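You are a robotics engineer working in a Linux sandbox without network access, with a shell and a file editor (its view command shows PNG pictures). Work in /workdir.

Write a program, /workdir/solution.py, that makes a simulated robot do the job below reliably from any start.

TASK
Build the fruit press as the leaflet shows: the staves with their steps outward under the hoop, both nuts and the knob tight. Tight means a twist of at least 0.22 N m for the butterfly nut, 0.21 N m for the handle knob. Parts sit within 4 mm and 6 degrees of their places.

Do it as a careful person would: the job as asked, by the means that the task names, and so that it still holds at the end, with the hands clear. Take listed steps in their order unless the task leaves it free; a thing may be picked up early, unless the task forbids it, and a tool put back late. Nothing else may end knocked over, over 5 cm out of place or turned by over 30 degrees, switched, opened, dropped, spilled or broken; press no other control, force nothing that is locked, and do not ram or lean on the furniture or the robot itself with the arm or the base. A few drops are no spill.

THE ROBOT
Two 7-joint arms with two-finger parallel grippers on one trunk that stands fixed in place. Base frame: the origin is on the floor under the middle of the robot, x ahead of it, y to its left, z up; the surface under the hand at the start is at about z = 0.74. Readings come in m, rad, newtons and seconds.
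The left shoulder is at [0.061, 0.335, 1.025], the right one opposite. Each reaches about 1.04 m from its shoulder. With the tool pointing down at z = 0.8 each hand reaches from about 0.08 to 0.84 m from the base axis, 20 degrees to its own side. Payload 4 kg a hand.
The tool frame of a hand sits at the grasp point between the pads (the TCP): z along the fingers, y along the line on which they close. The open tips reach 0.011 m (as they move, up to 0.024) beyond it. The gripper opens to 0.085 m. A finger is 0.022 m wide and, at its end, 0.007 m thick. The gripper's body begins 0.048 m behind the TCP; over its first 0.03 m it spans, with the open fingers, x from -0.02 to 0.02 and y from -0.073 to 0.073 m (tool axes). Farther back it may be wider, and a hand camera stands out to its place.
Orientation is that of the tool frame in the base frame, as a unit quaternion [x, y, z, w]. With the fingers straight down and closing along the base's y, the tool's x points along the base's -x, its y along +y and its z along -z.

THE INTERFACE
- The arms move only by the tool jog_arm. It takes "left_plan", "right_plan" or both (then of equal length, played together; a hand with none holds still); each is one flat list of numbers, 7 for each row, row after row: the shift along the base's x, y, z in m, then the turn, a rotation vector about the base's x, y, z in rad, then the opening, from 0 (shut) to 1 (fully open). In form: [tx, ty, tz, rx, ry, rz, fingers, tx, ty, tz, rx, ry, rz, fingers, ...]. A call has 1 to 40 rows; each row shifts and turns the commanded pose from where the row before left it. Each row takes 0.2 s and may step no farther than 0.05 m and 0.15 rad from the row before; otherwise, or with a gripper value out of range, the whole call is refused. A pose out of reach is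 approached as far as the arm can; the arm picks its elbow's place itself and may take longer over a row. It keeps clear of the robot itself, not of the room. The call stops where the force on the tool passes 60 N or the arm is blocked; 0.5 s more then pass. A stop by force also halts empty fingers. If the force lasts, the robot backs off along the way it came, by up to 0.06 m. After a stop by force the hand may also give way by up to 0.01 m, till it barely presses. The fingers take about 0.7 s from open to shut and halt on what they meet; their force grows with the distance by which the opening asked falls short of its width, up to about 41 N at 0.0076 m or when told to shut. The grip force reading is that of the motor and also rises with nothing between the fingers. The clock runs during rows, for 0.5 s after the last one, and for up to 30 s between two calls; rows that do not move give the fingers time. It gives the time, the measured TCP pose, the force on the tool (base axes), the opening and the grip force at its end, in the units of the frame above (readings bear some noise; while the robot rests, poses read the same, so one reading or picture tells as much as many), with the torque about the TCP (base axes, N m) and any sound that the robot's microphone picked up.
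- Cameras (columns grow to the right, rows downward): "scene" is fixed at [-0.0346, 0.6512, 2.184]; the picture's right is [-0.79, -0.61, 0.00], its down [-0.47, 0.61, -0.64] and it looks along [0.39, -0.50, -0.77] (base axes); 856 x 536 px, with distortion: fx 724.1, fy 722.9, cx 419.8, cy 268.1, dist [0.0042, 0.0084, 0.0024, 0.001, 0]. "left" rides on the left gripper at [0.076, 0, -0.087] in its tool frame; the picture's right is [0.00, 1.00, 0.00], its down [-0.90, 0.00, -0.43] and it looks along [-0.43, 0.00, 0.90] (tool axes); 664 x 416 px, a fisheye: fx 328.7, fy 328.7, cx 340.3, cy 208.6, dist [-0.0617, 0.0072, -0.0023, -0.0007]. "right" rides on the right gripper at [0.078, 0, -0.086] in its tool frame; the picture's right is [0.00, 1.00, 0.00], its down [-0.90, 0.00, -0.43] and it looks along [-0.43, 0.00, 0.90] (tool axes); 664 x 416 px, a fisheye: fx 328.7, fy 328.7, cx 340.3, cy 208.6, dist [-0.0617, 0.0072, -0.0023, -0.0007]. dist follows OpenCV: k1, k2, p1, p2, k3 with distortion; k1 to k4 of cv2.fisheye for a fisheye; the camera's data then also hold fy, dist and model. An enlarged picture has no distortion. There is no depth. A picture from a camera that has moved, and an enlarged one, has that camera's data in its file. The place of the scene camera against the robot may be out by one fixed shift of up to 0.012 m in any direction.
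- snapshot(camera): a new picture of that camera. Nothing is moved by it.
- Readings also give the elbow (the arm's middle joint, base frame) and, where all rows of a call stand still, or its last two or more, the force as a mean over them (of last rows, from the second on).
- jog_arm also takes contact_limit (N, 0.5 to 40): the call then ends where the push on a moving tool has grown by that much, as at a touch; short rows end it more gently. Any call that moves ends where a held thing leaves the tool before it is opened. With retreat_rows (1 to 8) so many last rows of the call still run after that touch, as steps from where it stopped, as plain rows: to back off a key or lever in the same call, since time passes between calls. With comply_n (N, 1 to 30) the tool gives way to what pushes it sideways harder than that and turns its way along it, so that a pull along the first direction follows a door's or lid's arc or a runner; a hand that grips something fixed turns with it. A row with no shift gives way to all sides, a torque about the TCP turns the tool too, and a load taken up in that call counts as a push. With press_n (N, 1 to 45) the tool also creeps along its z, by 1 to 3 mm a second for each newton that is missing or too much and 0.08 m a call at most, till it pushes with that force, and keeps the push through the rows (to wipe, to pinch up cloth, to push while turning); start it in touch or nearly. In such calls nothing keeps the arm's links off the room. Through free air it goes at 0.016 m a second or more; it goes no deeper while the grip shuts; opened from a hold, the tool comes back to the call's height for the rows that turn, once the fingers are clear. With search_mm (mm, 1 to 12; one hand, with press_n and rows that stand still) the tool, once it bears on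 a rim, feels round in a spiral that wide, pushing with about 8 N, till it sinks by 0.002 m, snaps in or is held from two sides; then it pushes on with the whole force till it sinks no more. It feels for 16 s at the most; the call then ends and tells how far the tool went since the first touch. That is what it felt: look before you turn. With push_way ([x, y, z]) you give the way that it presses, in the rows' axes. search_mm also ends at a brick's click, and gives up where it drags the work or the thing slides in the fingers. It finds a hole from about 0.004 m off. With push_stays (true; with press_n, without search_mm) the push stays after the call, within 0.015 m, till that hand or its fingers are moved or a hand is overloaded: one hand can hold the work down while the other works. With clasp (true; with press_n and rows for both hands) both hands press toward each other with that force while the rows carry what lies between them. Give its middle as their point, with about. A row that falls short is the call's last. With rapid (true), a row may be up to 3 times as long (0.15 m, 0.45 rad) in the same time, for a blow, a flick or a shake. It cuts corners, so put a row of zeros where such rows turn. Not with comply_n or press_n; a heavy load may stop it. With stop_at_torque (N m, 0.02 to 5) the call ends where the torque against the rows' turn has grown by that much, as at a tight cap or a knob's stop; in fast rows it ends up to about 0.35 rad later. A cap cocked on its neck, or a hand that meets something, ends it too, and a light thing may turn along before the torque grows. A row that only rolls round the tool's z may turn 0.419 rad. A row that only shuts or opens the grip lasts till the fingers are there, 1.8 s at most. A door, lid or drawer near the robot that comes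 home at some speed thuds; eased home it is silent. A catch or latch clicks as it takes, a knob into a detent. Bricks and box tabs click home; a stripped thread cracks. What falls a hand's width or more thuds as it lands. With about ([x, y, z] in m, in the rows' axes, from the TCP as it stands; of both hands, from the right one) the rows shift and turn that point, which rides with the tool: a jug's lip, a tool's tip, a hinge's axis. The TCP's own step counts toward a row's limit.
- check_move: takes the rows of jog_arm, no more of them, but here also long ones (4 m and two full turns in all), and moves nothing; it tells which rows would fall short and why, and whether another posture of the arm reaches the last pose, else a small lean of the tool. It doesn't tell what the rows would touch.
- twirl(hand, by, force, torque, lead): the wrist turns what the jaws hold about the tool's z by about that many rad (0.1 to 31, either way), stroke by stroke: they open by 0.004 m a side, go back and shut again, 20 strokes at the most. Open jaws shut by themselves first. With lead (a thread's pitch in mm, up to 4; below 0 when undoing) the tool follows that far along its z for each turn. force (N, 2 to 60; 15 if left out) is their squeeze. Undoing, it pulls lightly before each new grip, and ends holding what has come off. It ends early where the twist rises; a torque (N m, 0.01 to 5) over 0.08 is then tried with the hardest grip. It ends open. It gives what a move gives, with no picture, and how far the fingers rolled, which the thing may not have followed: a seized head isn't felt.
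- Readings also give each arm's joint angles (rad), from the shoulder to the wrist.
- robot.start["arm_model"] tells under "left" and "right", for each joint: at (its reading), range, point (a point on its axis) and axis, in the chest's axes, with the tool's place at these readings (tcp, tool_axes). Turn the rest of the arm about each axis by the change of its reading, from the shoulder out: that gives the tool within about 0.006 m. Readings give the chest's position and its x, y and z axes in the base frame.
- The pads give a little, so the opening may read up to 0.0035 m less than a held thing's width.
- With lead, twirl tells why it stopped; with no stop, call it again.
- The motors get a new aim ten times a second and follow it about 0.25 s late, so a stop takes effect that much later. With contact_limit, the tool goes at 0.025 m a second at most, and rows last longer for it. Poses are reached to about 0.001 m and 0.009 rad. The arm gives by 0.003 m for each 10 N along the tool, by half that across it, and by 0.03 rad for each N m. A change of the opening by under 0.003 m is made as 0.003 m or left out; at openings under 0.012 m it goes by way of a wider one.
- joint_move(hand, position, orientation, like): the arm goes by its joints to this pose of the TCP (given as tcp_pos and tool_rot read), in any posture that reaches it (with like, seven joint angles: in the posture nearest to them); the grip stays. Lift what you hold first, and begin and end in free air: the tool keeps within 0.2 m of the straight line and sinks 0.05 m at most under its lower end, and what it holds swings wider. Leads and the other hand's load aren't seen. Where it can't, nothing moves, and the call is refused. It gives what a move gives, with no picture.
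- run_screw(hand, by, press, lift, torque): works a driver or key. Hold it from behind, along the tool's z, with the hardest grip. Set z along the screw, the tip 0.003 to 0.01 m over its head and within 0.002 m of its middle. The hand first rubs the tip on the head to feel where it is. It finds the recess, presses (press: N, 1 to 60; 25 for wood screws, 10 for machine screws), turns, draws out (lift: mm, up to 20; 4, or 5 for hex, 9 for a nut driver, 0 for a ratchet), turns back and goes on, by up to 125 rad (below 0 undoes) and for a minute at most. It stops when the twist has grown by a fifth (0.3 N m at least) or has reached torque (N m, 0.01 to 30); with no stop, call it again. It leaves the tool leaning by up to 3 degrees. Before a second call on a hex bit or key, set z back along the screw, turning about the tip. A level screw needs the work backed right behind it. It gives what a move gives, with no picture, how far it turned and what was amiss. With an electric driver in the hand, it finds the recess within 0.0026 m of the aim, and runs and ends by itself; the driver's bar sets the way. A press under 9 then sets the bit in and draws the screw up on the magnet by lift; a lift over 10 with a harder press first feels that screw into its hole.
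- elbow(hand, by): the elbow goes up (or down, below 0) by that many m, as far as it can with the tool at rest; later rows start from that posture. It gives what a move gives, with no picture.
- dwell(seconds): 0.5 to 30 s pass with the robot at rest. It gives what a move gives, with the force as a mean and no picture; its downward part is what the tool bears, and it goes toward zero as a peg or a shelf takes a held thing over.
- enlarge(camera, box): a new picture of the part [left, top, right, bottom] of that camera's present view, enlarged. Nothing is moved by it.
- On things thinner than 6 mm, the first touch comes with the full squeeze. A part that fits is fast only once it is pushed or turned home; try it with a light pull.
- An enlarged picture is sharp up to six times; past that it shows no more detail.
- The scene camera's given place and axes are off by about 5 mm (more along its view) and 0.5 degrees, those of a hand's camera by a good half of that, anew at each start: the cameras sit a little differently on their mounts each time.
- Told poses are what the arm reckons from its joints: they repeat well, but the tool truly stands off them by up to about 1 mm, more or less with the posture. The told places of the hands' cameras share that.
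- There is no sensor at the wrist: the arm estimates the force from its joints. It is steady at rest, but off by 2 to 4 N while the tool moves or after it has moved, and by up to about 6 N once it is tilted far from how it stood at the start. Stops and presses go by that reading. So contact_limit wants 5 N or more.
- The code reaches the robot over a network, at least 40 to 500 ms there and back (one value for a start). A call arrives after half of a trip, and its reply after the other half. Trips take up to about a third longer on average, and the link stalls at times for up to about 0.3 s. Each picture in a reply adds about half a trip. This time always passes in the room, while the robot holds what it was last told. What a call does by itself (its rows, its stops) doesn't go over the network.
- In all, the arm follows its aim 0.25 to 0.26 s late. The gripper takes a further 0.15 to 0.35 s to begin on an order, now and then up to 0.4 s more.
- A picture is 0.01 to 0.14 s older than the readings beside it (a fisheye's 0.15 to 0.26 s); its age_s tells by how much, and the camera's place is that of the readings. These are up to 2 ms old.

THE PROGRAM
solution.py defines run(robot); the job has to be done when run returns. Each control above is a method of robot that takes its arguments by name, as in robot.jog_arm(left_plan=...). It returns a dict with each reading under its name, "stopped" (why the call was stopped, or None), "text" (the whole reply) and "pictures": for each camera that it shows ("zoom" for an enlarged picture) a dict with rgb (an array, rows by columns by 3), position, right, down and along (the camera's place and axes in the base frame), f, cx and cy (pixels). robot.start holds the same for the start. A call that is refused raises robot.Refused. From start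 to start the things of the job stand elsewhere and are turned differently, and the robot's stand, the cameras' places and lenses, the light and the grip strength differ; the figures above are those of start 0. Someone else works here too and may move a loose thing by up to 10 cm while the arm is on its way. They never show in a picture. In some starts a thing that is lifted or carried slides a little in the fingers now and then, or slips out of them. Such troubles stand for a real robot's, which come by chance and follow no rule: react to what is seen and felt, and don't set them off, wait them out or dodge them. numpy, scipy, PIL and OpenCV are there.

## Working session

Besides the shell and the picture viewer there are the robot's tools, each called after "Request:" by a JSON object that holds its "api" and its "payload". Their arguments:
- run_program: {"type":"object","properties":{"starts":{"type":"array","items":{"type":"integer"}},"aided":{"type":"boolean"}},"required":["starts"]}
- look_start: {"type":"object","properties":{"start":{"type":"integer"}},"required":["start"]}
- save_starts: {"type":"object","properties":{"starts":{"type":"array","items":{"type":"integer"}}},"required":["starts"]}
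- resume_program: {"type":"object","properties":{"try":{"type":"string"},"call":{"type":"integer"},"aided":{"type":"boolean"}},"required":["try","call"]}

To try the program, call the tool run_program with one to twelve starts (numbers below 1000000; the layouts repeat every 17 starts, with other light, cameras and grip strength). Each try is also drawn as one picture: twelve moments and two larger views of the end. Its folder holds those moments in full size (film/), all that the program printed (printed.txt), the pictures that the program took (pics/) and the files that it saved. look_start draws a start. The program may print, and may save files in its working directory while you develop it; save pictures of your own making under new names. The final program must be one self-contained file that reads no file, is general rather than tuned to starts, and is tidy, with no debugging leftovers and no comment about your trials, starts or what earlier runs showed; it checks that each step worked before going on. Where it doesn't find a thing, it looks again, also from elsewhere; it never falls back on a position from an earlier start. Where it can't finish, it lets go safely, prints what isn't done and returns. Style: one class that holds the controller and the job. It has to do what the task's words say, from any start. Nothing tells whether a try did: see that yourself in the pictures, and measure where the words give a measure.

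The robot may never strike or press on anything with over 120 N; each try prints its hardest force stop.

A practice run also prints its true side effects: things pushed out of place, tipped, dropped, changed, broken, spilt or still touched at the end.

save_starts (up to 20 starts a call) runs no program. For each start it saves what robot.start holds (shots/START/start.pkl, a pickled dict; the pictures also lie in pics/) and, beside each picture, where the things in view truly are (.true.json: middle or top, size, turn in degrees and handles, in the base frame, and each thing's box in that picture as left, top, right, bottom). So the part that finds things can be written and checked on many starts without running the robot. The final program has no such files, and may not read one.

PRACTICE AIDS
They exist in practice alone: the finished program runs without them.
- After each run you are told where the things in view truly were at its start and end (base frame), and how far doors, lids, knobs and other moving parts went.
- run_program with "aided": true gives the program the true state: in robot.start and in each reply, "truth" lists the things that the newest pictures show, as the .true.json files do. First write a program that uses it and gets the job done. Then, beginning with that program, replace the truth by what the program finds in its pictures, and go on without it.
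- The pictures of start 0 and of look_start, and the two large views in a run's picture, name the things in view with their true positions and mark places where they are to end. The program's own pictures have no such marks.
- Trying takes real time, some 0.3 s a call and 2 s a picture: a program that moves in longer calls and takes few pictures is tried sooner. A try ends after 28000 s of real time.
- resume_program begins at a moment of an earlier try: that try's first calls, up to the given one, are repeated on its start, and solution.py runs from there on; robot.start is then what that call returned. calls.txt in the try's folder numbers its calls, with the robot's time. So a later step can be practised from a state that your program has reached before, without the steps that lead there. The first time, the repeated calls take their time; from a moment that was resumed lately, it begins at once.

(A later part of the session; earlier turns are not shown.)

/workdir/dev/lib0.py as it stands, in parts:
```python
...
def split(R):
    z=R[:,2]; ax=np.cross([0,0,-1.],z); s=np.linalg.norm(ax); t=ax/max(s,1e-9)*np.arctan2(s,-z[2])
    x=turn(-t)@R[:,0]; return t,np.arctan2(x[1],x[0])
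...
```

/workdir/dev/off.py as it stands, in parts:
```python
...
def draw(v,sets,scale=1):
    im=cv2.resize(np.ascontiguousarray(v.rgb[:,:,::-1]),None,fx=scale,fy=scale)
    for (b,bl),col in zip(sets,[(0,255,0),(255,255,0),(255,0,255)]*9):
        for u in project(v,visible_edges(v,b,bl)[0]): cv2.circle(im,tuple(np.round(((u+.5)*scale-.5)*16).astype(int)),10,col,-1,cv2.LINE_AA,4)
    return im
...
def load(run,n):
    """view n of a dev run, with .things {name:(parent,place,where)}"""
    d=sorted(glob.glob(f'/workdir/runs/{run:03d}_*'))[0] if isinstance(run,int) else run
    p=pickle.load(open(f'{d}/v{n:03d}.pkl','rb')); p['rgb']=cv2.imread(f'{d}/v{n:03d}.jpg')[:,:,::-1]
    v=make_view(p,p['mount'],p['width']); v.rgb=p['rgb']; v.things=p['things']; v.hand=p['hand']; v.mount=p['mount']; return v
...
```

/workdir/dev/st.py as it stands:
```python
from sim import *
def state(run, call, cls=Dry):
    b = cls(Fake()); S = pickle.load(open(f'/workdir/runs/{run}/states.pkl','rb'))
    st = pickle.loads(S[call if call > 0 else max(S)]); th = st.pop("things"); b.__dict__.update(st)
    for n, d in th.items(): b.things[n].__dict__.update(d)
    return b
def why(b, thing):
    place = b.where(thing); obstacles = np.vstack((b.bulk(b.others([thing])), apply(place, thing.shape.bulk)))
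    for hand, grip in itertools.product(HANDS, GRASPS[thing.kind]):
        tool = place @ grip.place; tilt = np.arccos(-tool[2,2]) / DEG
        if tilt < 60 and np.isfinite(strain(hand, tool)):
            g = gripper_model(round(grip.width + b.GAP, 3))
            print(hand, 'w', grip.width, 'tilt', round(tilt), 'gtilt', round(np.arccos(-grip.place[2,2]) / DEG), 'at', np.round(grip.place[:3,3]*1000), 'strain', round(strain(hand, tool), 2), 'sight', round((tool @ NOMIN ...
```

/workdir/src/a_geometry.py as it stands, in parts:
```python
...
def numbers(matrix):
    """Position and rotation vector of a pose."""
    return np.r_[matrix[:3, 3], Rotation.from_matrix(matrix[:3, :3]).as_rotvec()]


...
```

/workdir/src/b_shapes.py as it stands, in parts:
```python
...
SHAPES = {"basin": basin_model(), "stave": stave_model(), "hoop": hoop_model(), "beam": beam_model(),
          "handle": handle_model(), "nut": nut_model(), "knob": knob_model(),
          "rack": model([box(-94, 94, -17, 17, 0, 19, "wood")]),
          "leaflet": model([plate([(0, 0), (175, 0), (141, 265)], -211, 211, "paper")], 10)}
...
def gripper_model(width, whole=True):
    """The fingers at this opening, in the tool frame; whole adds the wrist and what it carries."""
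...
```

```bash
cd /workdir; python3 - <<'E'
import pickle,glob,numpy as np
np.set_printoptions(suppress=True,precision=2,linewidth=200,floatmode='fixed',sign=' ')
from scipy.spatial.transform import Rotation as R
for d in sorted(glob.glob('shots/*'),key=lambda d:int(d.split('/')[1])):
    s=pickle.load(open(d+'/start.pkl','rb'))
    print(d[6:].rjust(3),*[f"{np.array(s[h+'_joint angles'])} {np.array(s[h+'_tcp_pos'])} {R.from_quat(s[h+'_tool_rot']).as_matrix()[0,0]:.1f} el{s[h+'_elbow'][2]:.2f} |" for h in ('left','right')])
E
for d in runs/036_*; do echo $d $(grep -m2 "^#" $d/log.txt | sed 's/.* q / /' | tr '\n' '|'); done
```

```text
  0 [ 0.28  0.62 -0.41  1.14  0.24  1.42  2.49] [ 0.54  0.07  1.01] -1.0 el1.37 | [ 0.51  0.40  0.97  1.53 -0.33  1.39 -2.65] [ 0.49 -0.40  1.04] -1.0 el1.41 |
  1 [-0.04  0.57 -0.73  1.28  0.37  1.43  2.48] [ 0.52  0.15  1.03] -1.0 el1.38 | [ 0.52  0.45  0.94  1.54 -0.37  1.33 -2.68] [ 0.50 -0.37  1.02] -1.0 el1.40 |
  2 [-0.42  0.67 -1.23  1.47  0.63  1.44  2.33] [ 0.50  0.21  1.01] -1.0 el1.36 | [-0.38  0.56 -1.04  1.47  0.49  1.39  2.46] [ 0.50 -0.22  1.02] -1.0 el1.38 |
  3 [ 0.24  0.36 -0.41  1.40  0.14  1.41  2.49] [ 0.45  0.11  1.06] -1.0 el1.42 | [-0.68  0.67 -1.44  1.58  0.66  1.48  2.36] [ 0.47 -0.27  1.03] -1.0 el1.36 |
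  4 [-0.13  0.31 -0.42  1.42  0.13  1.43  2.85] [ 0.48  0.25  1.07] -1.0 el1.43 | [ 0.34  0.40 -0.34  1.31  0.13  1.46  2.47] [ 0.45 -0.08  1.07] -1.0 el1.41 |
  5 [ 0.51  0.47  0.90  1.55 -0.38  1.31 -2.71] [ 0.51  0.36  1.00] -1.0 el1.40 | [-0.12  0.57 -0.77  1.41  0.40  1.33  2.47] [ 0.52 -0.17  1.00] -1.0 el1.38 |
  6 [-0.45  0.62 -1.22  1.44  0.58  1.48  2.39] [ 0.50  0.22  1.04] -1.0 el1.37 | [-0.09  0.33 -0.74  1.46  0.22  1.44  2.49] [ 0.43 -0.15  1.08] -1.0 el1.42 |
  7 [-0.74  0.09  0.03  1.62 -0.00  1.43 -2.37] [ 0.31  0.57  1.09] -1.0 el1.44 | [-0.45  0.67 -1.12  1.41  0.60  1.43  2.47] [ 0.53 -0.25  1.01] -1.0 el1.36 |
  8 [ 0.19  0.62 -0.55  1.15  0.31  1.44  2.45] [ 0.54  0.09  1.02] -1.0 el1.37 | [ 0.50  0.39  0.97  1.53 -0.33  1.38 -2.65] [ 0.49 -0.40  1.04] -1.0 el1.41 |
  9 [-0.27  0.49 -0.84  1.44  0.37  1.38  2.56] [ 0.50  0.21  1.03] -1.0 el1.40 | [-0.07  0.35 -0.73  1.50  0.23  1.38  2.46] [ 0.44 -0.15  1.05] -1.0 el1.42 |
 10 [-0.20  0.21 -0.68  1.53  0.13  1.44  2.65] [ 0.41  0.20  1.09] -1.0 el1.44 | [-0.08  0.54 -0.72  1.33  0.35  1.40  2.51] [ 0.52 -0.16  1.03] -1.0 el1.39 |
 11 [-0.02  0.58 -0.68  1.37  0.36  1.32  2.48] [ 0.52  0.15  0.99] -1.0 el1.38 | [-0.80  0.54 -1.45  1.48  0.54  1.58  2.52] [ 0.45 -0.30  1.09] -1.0 el1.39 |
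 12 [-0.57  0.50 -1.12  1.55  0.45  1.38  2.55] [ 0.47  0.27  1.03] -1.0 el1.40 | [-0.03  0.36 -0.72  1.46  0.24  1.41  2.44] [ 0.44 -0.14  1.06] -1.0 el1.42 |
 13 [-0.54  0.48 -1.05  1.58  0.42  1.33  2.58] [ 0.47  0.27  1.02] -1.0 el1.40 | [-0.22  0.54 -0.87  1.37  0.41  1.42  2.50] [ 0.51 -0.19  1.03] -1.0 el1.39 |
 14 [-0.17  0.36 -0.50  1.55  0.18  1.28  2.79] [ 0.48  0.25  1.02] -1.0 el1.42 | [ 0.01  0.34 -0.65  1.45  0.21  1.42  2.48] [ 0.44 -0.14  1.07] -1.0 el1.42 |
 15 [-0.17  0.33 -0.46  1.53  0.15  1.32  2.84] [ 0.48  0.26  1.04] -1.0 el1.42 | [ 0.13  0.35 -0.54  1.39  0.18  1.45  2.48] [ 0.44 -0.12  1.07] -1.0 el1.42 |
 16 [-0.10  0.51 -0.68  1.39  0.32  1.36  2.56] [ 0.51  0.18  1.02] -1.0 el1.40 | [-0.19  0.53 -0.84  1.34  0.39  1.44  2.50] [ 0.51 -0.19  1.04] -1.0 el1.39 |
 52 [-0.32  0.42  0.44  1.39 -0.18  1.37 -2.38] [ 0.45  0.60  1.03] -1.0 el1.41 | [-0.79  0.57 -1.24  1.51  0.54  1.44  2.67] [ 0.49 -0.35  1.04] -1.0 el1.38 |
 56 [ 2.37 -0.79  1.40  1.55  0.78  1.70  2.23] [ 0.47  0.28  1.06] -1.0 el1.33 | [ 0.37  0.41 -0.33  1.28  0.13  1.48  2.46] [ 0.45 -0.07  1.07] -1.0 el1.41 |
100 [-0.84  0.69 -1.71  1.47  0.69  1.73  2.36] [ 0.44  0.31  1.10] -1.0 el1.35 | [ 0.31  0.40 -0.38  1.35  0.15  1.42  2.46] [ 0.45 -0.08  1.06] -1.0 el1.41 |
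101 [ 0.05  0.26 -0.47  1.52  0.12  1.39  2.61] [ 0.43  0.17  1.07] -1.0 el1.43 | [-0.32  0.57 -0.98  1.48  0.48  1.35  2.45] [ 0.50 -0.21  1.01] -1.0 el1.38 |
102 [ 0.12  0.36 -0.53  1.47  0.18  1.36  2.48] [ 0.44  0.12  1.05] -1.0 el1.42 | [-0.86  0.67 -1.58  1.63  0.67  1.53  2.39] [ 0.44 -0.31  1.04] -1.0 el1.36 |
103 [ 0.12  0.59 -0.57  1.21  0.30  1.43  2.48] [ 0.53  0.11  1.02] -1.0 el1.38 | [-0.65  0.49 -1.28  1.39  0.47  1.59  2.56] [ 0.47 -0.28  1.10] -1.0 el1.40 |
104 [-0.31  0.44 -0.79  1.51  0.32  1.32  2.63] [ 0.49  0.24  1.02] -1.0 el1.41 | [-0.69  0.68 -1.45  1.59  0.67  1.48  2.35] [ 0.47 -0.28  1.02] -1.0 el1.36 |
105 [-0.11  0.55 -0.74  1.37  0.37  1.37  2.50] [ 0.52  0.17  1.02] -1.0 el1.39 | [-0.44  0.58 -1.11  1.51  0.53  1.37  2.43] [ 0.49 -0.23  1.01] -1.0 el1.38 |
106 [ 0.56  0.43  1.06  1.43 -0.37  1.50 -2.66] [ 0.50  0.38  1.07] -1.0 el1.41 | [ 0.27  0.37 -0.41  1.30  0.15  1.49  2.47] [ 0.45 -0.10  1.08] -1.0 el1.42 |
107 [ 0.35  0.62  0.96  1.38 -0.50  1.40 -2.54] [ 0.55  0.42  1.00] -1.0 el1.37 | [-0.00  0.58 -0.70  1.30  0.37  1.38  2.46] [ 0.53 -0.14  1.01] -1.0 el1.38 |
108 [-0.04  0.23 -0.52  1.53  0.11  1.42  2.65] [ 0.42  0.19  1.08] -1.0 el1.44 | [-0.48  0.54 -1.13  1.45  0.49  1.45  2.48] [ 0.49 -0.24  1.05] -1.0 el1.39 |
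109 [-0.21  0.35 -0.54  1.54  0.18  1.30  2.78] [ 0.48  0.25  1.03] -1.0 el1.42 | [-0.58  0.36 -1.27  1.55  0.35  1.48  2.43] [ 0.41 -0.21  1.08] -1.0 el1.42 |
110 [-0.26  0.43  0.48  1.41 -0.20  1.36 -2.40] [ 0.46  0.58  1.03] -1.0 el1.41 | [ 0.68  0.43  1.18  1.60 -0.41  1.38 -2.60] [ 0.47 -0.38  1.03] -1.0 el1.40 |
111 [-0.43  0.56 -0.83  1.37  0.41  1.39  2.75] [ 0.54  0.30  1.02] -1.0 el1.38 | [-0.25  0.50 -0.88  1.35  0.38  1.47  2.53] [ 0.50 -0.20  1.06] -1.0 el1.40 |
112 [-0.62  0.44 -1.15  1.45  0.40  1.50  2.63] [ 0.47  0.28  1.08] -1.0 el1.41 | [-0.45  0.56 -1.08  1.51  0.50  1.37  2.47] [ 0.49 -0.23  1.02] -1.0 el1.39 |
113 [ 0.23  0.37 -0.43  1.37  0.15  1.43  2.48] [ 0.45  0.10  1.07] -1.0 el1.42 | [-0.47  0.48 -1.03  1.48  0.41  1.42  2.57] [ 0.48 -0.25  1.05] -1.0 el1.40 |
114 [-0.71  0.71 -1.27  1.44  0.67  1.48  2.60] [ 0.52  0.35  1.01] -1.0 el1.35 | [ 0.22  0.37 -0.46  1.36  0.16  1.45  2.47] [ 0.45 -0.10  1.07] -1.0 el1.42 |
115 [-0.48  0.61 -1.24  1.45  0.58  1.48  2.40] [ 0.49  0.23  1.04] -1.0 el1.37 | [ 0.02  0.56 -0.60  1.37  0.32  1.31  2.51] [ 0.52 -0.15  0.99] -1.0 el1.38 |
116 [-0.09  0.33 -0.42  1.42  0.14  1.41  2.81] [ 0.49  0.24  1.07] -1.0 el1.42 | [-0.22  0.52 -0.85  1.36  0.38  1.43  2.52] [ 0.51 -0.20  1.04] -1.0 el1.39 |
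117 [-0.49  0.58 -0.83  1.40  0.43  1.35  2.79] [ 0.54  0.33  1.00] -1.0 el1.38 | [ 0.21  0.36 -0.45  1.35  0.15  1.47  2.49] [ 0.45 -0.11  1.08] -1.0 el1.42 |
runs/036_start51 -0.0 0.2 0.4 1.6 -0.1 1.4 -1.1 el 1.44 | 0.1 0.2 0.6 1.6 -0.1 1.4 -1.0 el 1.44 |
runs/036_start52 -0.9 1.1 -2.1 1.5 1.1 2.0 3.1 el 1.22 | -0.9 1.1 -2.1 1.5 1.1 2.0 3.1 el 1.22 |
runs/036_start53 -0.3 0.2 0.1 1.5 -0.0 1.4 -1.1 el 1.44 | -0.4 0.2 0.0 1.5 -0.0 1.4 -1.2 el 1.44 |
runs/036_start54 -0.1 0.2 0.3 1.5 -0.1 1.4 -1.1 el 1.44 | -0.5 0.2 -0.1 1.5 0.0 1.4 -1.2 el 1.44 |
runs/036_start55 -0.2 0.2 0.3 1.5 -0.1 1.4 -1.1 el 1.44 | 0.3 0.2 0.9 1.6 -0.2 1.4 -1.0 el 1.43 |
runs/036_start56 0.1 0.2 0.6 1.6 -0.1 1.4 -1.0 el 1.44 | 2.1 -0.2 2.4 1.6 0.1 1.4 -1.3 el 1.44 |
runs/036_start57 -0.4 0.2 -0.0 1.5 0.0 1.4 -1.2 el 1.44 | -0.4 0.2 -0.1 1.5 0.0 1.4 -1.2 el 1.44 |
runs/036_start58 -0.6 0.2 -0.3 1.5 0.0 1.4 -1.2 el 1.44 | -0.2 0.2 0.3 1.5 -0.1 1.4 -1.1 el 1.44 |
runs/036_start59 -0.0 0.2 0.4 1.6 -0.1 1.4 -1.1 el 1.44 | -0.8 0.2 -0.5 1.5 0.1 1.4 -1.3 el 1.44 |
runs/036_start60 -0.3 0.2 0.1 1.5 -0.0 1.4 -1.2 el 1.44 | -0.1 0.2 0.4 1.5 -0.1 1.4 -1.1 el 1.44 |
runs/036_start61 -0.3 0.2 0.2 1.5 -0.0 1.4 -1.1 el 1.44 | -0.2 0.2 0.2 1.5 -0.0 1.4 -1.1 el 1.44 |
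runs/036_start62 -0.2 0.2 0.2 1.5 -0.0 1.4 -1.1 el 1.44 | -0.6 0.2 -0.3 1.5 0.1 1.4 -1.2 el 1.44 |
```

```bash
cd /workdir; grep -n "SETBACK\|ANYHOW\|FIT\|SURVEY" runs/036_start53/log.txt | cut -c1-170 | tail -50; n=$(grep -n "SETBACK" runs/036_start53/log.txt | head -1 | cut -d: -f1); sed -n $((n-4)),${n}p runs/036_start53/log.txt | cut -c1-220
```

```text
11:SURVEY edge 0.376 {'leaflet': [0.872, -0.074, -0.059], 'basin': [0.606, -0.101, 2.806], 'beam': [0.718, -0.4, 1.371], 'rack 1': [0.633, 0.176, 1.449], 'rack 2': [0.729
26:    FIT stave 6 left 2.47
57:    FIT stave 7 left 1.99
86:    FIT stave 8 left 1.39
116:    FIT stave 9 left 0.89
128:    SETBACK the stave 9 left the fingers
143:    ANYHOW stave 9 [0.73  0.207 0.791] [0.68 0.44 0.41 0.4  0.39] [ 0.727  0.206  0.745 -0.002 -0.002  1.632]
145:SURVEY edge 0.376 {'leaflet': [0.872, -0.074, -0.059], 'basin': [0.555, -0.047, 2.884], 'beam': [0.719, -0.4, 1.371], 'rack 1': [0.633, 0.176, 1.447], 'rack 2': [0.72
146:    FIT stave 9 left 0.8
173:    FIT stave 4 left 1.05
202:    FIT stave 1 left 0.43
230:    FIT stave 2 left 0.42
258:    FIT stave 10 left 0.54
270:    SETBACK the stave 10 left the fingers
285:    ANYHOW stave 10 [0.658 0.108 0.749] [0.7  0.6  0.52 0.49 0.39] [ 0.667  0.158  0.746  1.571 -0.143 -0.113]
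287:SURVEY edge 0.376 {'leaflet': [0.872, -0.074, -0.059], 'basin': [0.555, -0.048, 2.884], 'beam': [0.718, -0.4, 1.37], 'rack 1': [0.632, 0.175, 1.441], 'rack 2': [0.729
288:    FIT stave 3 left 0.53
318:    FIT stave 5 left 0.52
356:    SETBACK the right hand was stopped: stopped in row 2 (right hand): the force on the tool changed by as much as was asked; the commanded pose now lies on the row's
367:SURVEY edge 0.376 {'leaflet': [0.872, -0.074, -0.059], 'basin': [0.555, -0.047, 2.895], 'beam': [0.719, -0.4, 1.371], 'rack 1': [0.632, 0.175, 1.437], 'rack 2': [0.72
376:    SETBACK the right hand was stopped: stopped in row 2 (right hand): the force on the tool changed by as much as was asked; the commanded pose now lies on the row's
387:SURVEY edge 0.376 {'leaflet': [0.872, -0.074, -0.059], 'basin': [0.554, -0.047, 2.891], 'beam': [0.718, -0.4, 1.37], 'rack 1': [0.632, 0.176, 1.439], 'rack 2': [0.729
396:    SETBACK the left hand was stopped: stopped in row 2 (left hand): the force on the tool changed by as much as was asked; the commanded pose now lies on the row's l
407:SURVEY edge 0.376 {'leaflet': [0.872, -0.074, -0.059], 'basin': [0.554, -0.046, 2.895], 'beam': [0.719, -0.401, 1.371], 'rack 1': [0.632, 0.176, 1.437], 'rack 2': [0.
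416:    SETBACK the left hand was stopped: stopped in row 2 (left hand): the force on the tool changed by as much as was asked; the commanded pose now lies on the row's l
427:SURVEY edge 0.376 {'leaflet': [0.872, -0.074, -0.059], 'basin': [0.555, -0.047, 2.892], 'beam': [0.718, -0.4, 1.371], 'rack 1': [0.633, 0.175, 1.441], 'rack 2': [0.72
436:    SETBACK the left hand was stopped: stopped in row 3 (left hand): the force on the tool changed by as much as was asked; the commanded pose now lies on the row's l
447:SURVEY edge 0.376 {'leaflet': [0.872, -0.074, -0.059], 'basin': [0.555, -0.047, 2.897], 'beam': [0.718, -0.4, 1.372], 'rack 1': [0.633, 0.175, 1.442], 'rack 2': [0.72
456:    SETBACK the left hand was stopped: stopped in row 2 (left hand): the force on the tool changed by as much as was asked; the commanded pose now lies on the row's l
467:SURVEY edge 0.376 {'leaflet': [0.872, -0.074, -0.059], 'basin': [0.555, -0.048, 2.889], 'beam': [0.718, -0.4, 1.371], 'rack 1': [0.633, 0.176, 1.444], 'rack 2': [0.72
468:    SETBACK no way was found to move the basin
479:SURVEY edge 0.376 {'leaflet': [0.872, -0.074, -0.059], 'basin': [0.555, -0.047, 2.894], 'beam': [0.718, -0.401, 1.371], 'rack 1': [0.633, 0.175, 1.442], 'rack 2': [0.
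488:    SETBACK the left hand was stopped: stopped in row 2 (left hand): the force on the tool changed by as much as was asked; the commanded pose now lies on the row's l
#100 t211 jog_a l n3 {'contact_limit': 12} [0.73, 0.2062, 0.8506] F [-0.3, -0.1, 0.0] w 0.024 q 0.0 1.2 -0.6 0.6 0.5 1.4 1.1 el 1.2 
#101 t212 jog_a l n1  [0.7301, 0.206, 0.851] F [-0.3, -0.2, 0.1] w 0.0064 q 0.0 1.2 -0.6 0.6 0.5 1.4 1.1 el 1.2 
#102 t214 jog_a l n2  [0.73, 0.2061, 0.8687] F [0.7, 1.5, 0.4] w 0.0064 q 0.0 1.1 -0.6 0.6 0.5 1.5 1.1 el 1.2 
#103 t216 jog_a l n27  [0.7179, 0.2083, 0.9882] F [-0.6, 0.4, 0.6] w 0.0 q 0.1 1.1 -0.6 0.3 0.5 1.8 1.2 el 1.23 STOP in row 5 (left hand): the held thing left the tool; the commanded pose is now the 
    SETBACK the stave 9 left the fingers
```

View /workdir/runs/036_start53/film.png

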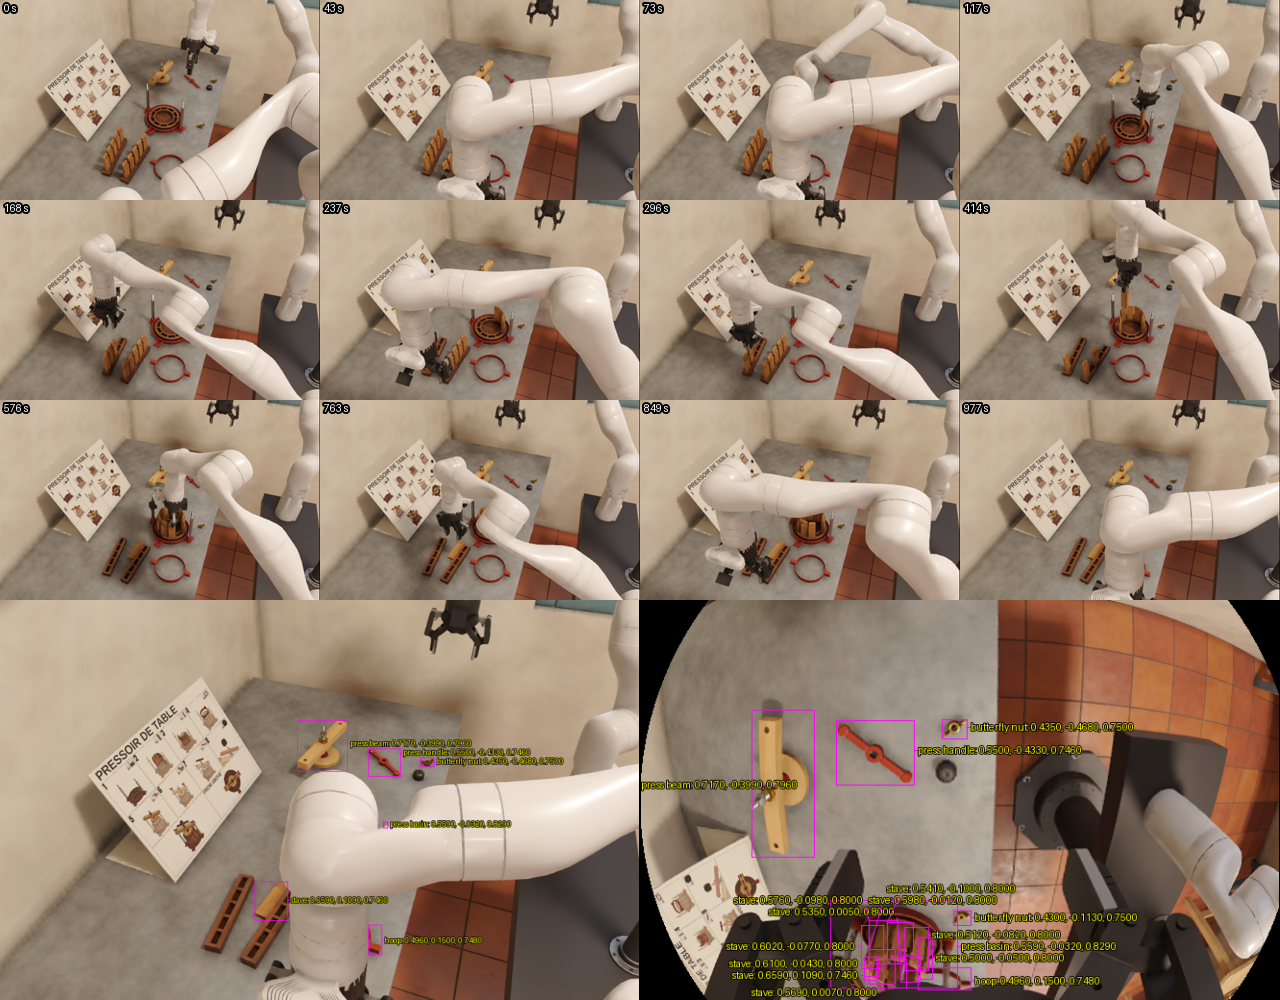

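```bash
cd /workdir; sed -n '266,270p;346,357p;388,396p' runs/036_start53/log.txt | cut -c1-220; grep -h "left the tool" runs/0[123]*/log.txt | grep -v "n1 " | cut -c1-200
```

```text
#204 t441 jog_a l n3 {'contact_limit': 12} [0.7275, 0.2412, 0.8508] F [0.5, 0.3, 0.6] w 0.024 q 0.1 1.1 -0.1 0.7 0.1 1.3 -1.8 el 1.23 
#205 t443 jog_a l n1  [0.7277, 0.2411, 0.8511] F [0.9, 0.4, 0.9] w 0.0064 q 0.1 1.1 -0.1 0.7 0.1 1.3 -1.8 el 1.23 
#206 t444 jog_a l n2  [0.7279, 0.2413, 0.8687] F [0.1, -0.5, -0.5] w 0.0064 q 0.1 1.0 -0.1 0.7 0.1 1.4 -1.8 el 1.24 
#207 t446 jog_a l n34  [0.7167, 0.2427, 1.0159] F [0.0, -0.1, -0.1] w 0.0 q 0.1 1.0 -0.1 0.3 0.1 1.8 -1.8 el 1.25 STOP in row 5 (left hand): the held thing left the tool; the commanded pose is now the 
    SETBACK the stave 10 left the fingers
    v90 fit stave 5+0 ag 0.89 n 122 d [-0.   0.2  0.8  0.4 -1.8 -4.7]
#270 t586 jog_a l n19  [0.4197, 0.4797, 1.0801] F [0.1, -1.0, -0.5] w 0.018 q -0.5 0.2 -0.2 1.5 0.0 1.4 -1.2 el 1.44 
#271 t587 jog_a r n2  [0.4504, -0.4998, 1.0803] F [-1.9, 0.9, -0.3] w 0.0852 q -0.5 0.3 -0.1 1.4 0.0 1.4 -1.2 el 1.43 
#272 t594 jog_a r n28  [0.6577, 0.107, 0.9578] F [-1.3, 2.4, 1.5] w 0.0464 q 0.1 1.0 -0.9 1.0 0.3 0.9 0.8 el 1.25 
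    v91 fit stave 10+0 ag 0.70 n 157 d [ -0.6  -0.9  -0.3  14.9   1.5 -39.1]
#274 t597 jog_a r n6  [0.659, 0.1089, 0.8679] F [-0.7, 3.2, 0.2] w 0.0464 q 0.1 1.1 -0.8 1.0 0.3 0.8 0.8 el 1.21 
    v92 fit stave 10+0 ag 0.72 n 157 d [  0.3  -1.5   0.3 -10.4  -0.2  31.8]
#276 t600 jog_a r n6  [0.658, 0.109, 0.8028] F [-0.4, -0.3, 0.9] w 0.0464 q 0.1 1.2 -0.8 1.1 0.3 0.6 0.8 el 1.18 
    v93 fit stave 10+0 ag 0.72 n 140 d [ 0.3 -0.8  0.  -3.8 -0.8  1.8]
#278 t603 jog_a r n3 {'contact_limit': 12} [0.6597, 0.109, 0.7838] F [0.0, 1.3, 1.4] w 0.0464 q 0.1 1.2 -0.8 1.1 0.3 0.6 0.9 el 1.17 STOP in row 2 (right hand): limit was asked; the commanded pose now lies on the row's l
    SETBACK the right hand was stopped: stopped in row 2 (right hand): the force on the tool changed by as much as was asked; the commanded pose now lies on the row's line, as far along as the tool got
#279 t604 jog_a l n1  [0.42, 0.4796, 1.0797] F [0.4, -0.3, -0.5] w 0.018 q -0.5 0.2 -0.2 1.5 0.0 1.4 -1.2 el 1.44 
#319 t698 jog_a l n2  [0.4497, 0.4694, 1.0799] F [1.2, 0.4, 0.8] w 0.0852 q -0.6 0.3 -0.3 1.5 0.1 1.4 -1.3 el 1.43 
#320 t705 jog_a l n30  [0.662, 0.1218, 0.9547] F [0.9, -0.1, 1.5] w 0.0464 q 0.1 1.0 -0.9 0.8 0.7 1.6 1.1 el 1.25 
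    v109 fit stave 10+0 ag 0.74 n 168 d [ 0.  -0.5 -0.   3.6  1.1 -0.7]
#322 t708 jog_a l n6  [0.6614, 0.1233, 0.8678] F [0.7, 0.0, 0.9] w 0.0464 q 0.0 1.1 -0.9 1.0 0.8 1.4 1.0 el 1.23 
    v110 fit stave 10+0 ag 0.75 n 168 d [-0.2 -0.7 -0.2 -6.4 -0.3 -4.8]
#324 t711 jog_a l n6  [0.6619, 0.1226, 0.8016] F [1.1, 0.0, -0.4] w 0.0464 q 0.0 1.2 -0.8 1.0 0.8 1.3 1.0 el 1.2 
    v111 fit stave 10+0 ag 0.78 n 174 d [ 0.3 -0.7 -0.3 -4.8 -1.2 15.1]
#326 t714 jog_a l n3 {'contact_limit': 12} [0.6614, 0.1236, 0.7824] F [1.1, 0.1, 1.5] w 0.0464 q 0.0 1.2 -0.8 1.0 0.8 1.2 1.0 el 1.19 STOP in row 2 (left hand): limit was asked; the commanded pose now lies on the row's l
    SETBACK the left hand was stopped: stopped in row 2 (left hand): the force on the tool changed by as much as was asked; the commanded pose now lies on the row's line, as far along as the tool got
#80 t158 jog_a l n29  [0.5333, 0.2294, 0.9975] F [-0.8, -1.4, -0.2] w 0.0 q7 0.941 el 1.37 STOP in row 5 (left hand): the held thing left the tool; the commanded pose is now the 
#177 t336 jog_a l n20  [0.6445, 0.1267, 1.0067] F [1.4, -1.0, 0.7] w 0.0 q7 1.093 el 1.31 STOP in row 5 (left hand): the held thing left the tool; the commanded pose is now the 
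#336 t623 jog_a r n20  [0.7442, -0.3092, 0.9632] F [1.1, 0.8, -0.6] w 0.0 q7 0.49 el 1.21 STOP in row 4 (right hand): the held thing left the tool; the commanded pose is now the
#103 t216 jog_a l n27  [0.7179, 0.2083, 0.9882] F [-0.6, 0.4, 0.6] w 0.0 q 0.1 1.1 -0.6 0.3 0.5 1.8 1.2 el 1.23 STOP in row 5 (left hand): the held thing left the tool; the commanded pose is now the 
#207 t446 jog_a l n34  [0.7167, 0.2427, 1.0159] F [0.0, -0.1, -0.1] w 0.0 q 0.1 1.0 -0.1 0.3 0.1 1.8 -1.8 el 1.25 STOP in row 5 (left hand): the held thing left the tool; the commanded pose is now the
```

```bash
cd /workdir/dev; python3 - <<'E'
from st import *
ims=[]
for n in (91,93,111):
    v=load('/workdir/runs/036_start53', n); bl=[(gripper_model(v.width,False),v.tool)]
    ims.append(draw(v,[([(SHAPES['rack'],v.things['rack 1'][2])],bl),([(SHAPES['stave'],v.things['stave 10'][2])],bl)]))
cv2.imwrite('/tmp/a.png', np.hstack(ims))
print(numbers(v.things['rack 1'][2])*1000, numbers(inv(v.things['rack 1'][2])@v.things['stave 10'][2])*1000)
E
```

```text
[ 632.47  175.66  739.46   -0.06   -0.11 1439.22] [  -13.     -36.42     6.41  1197.28 -1233.79 -1228.74]
```

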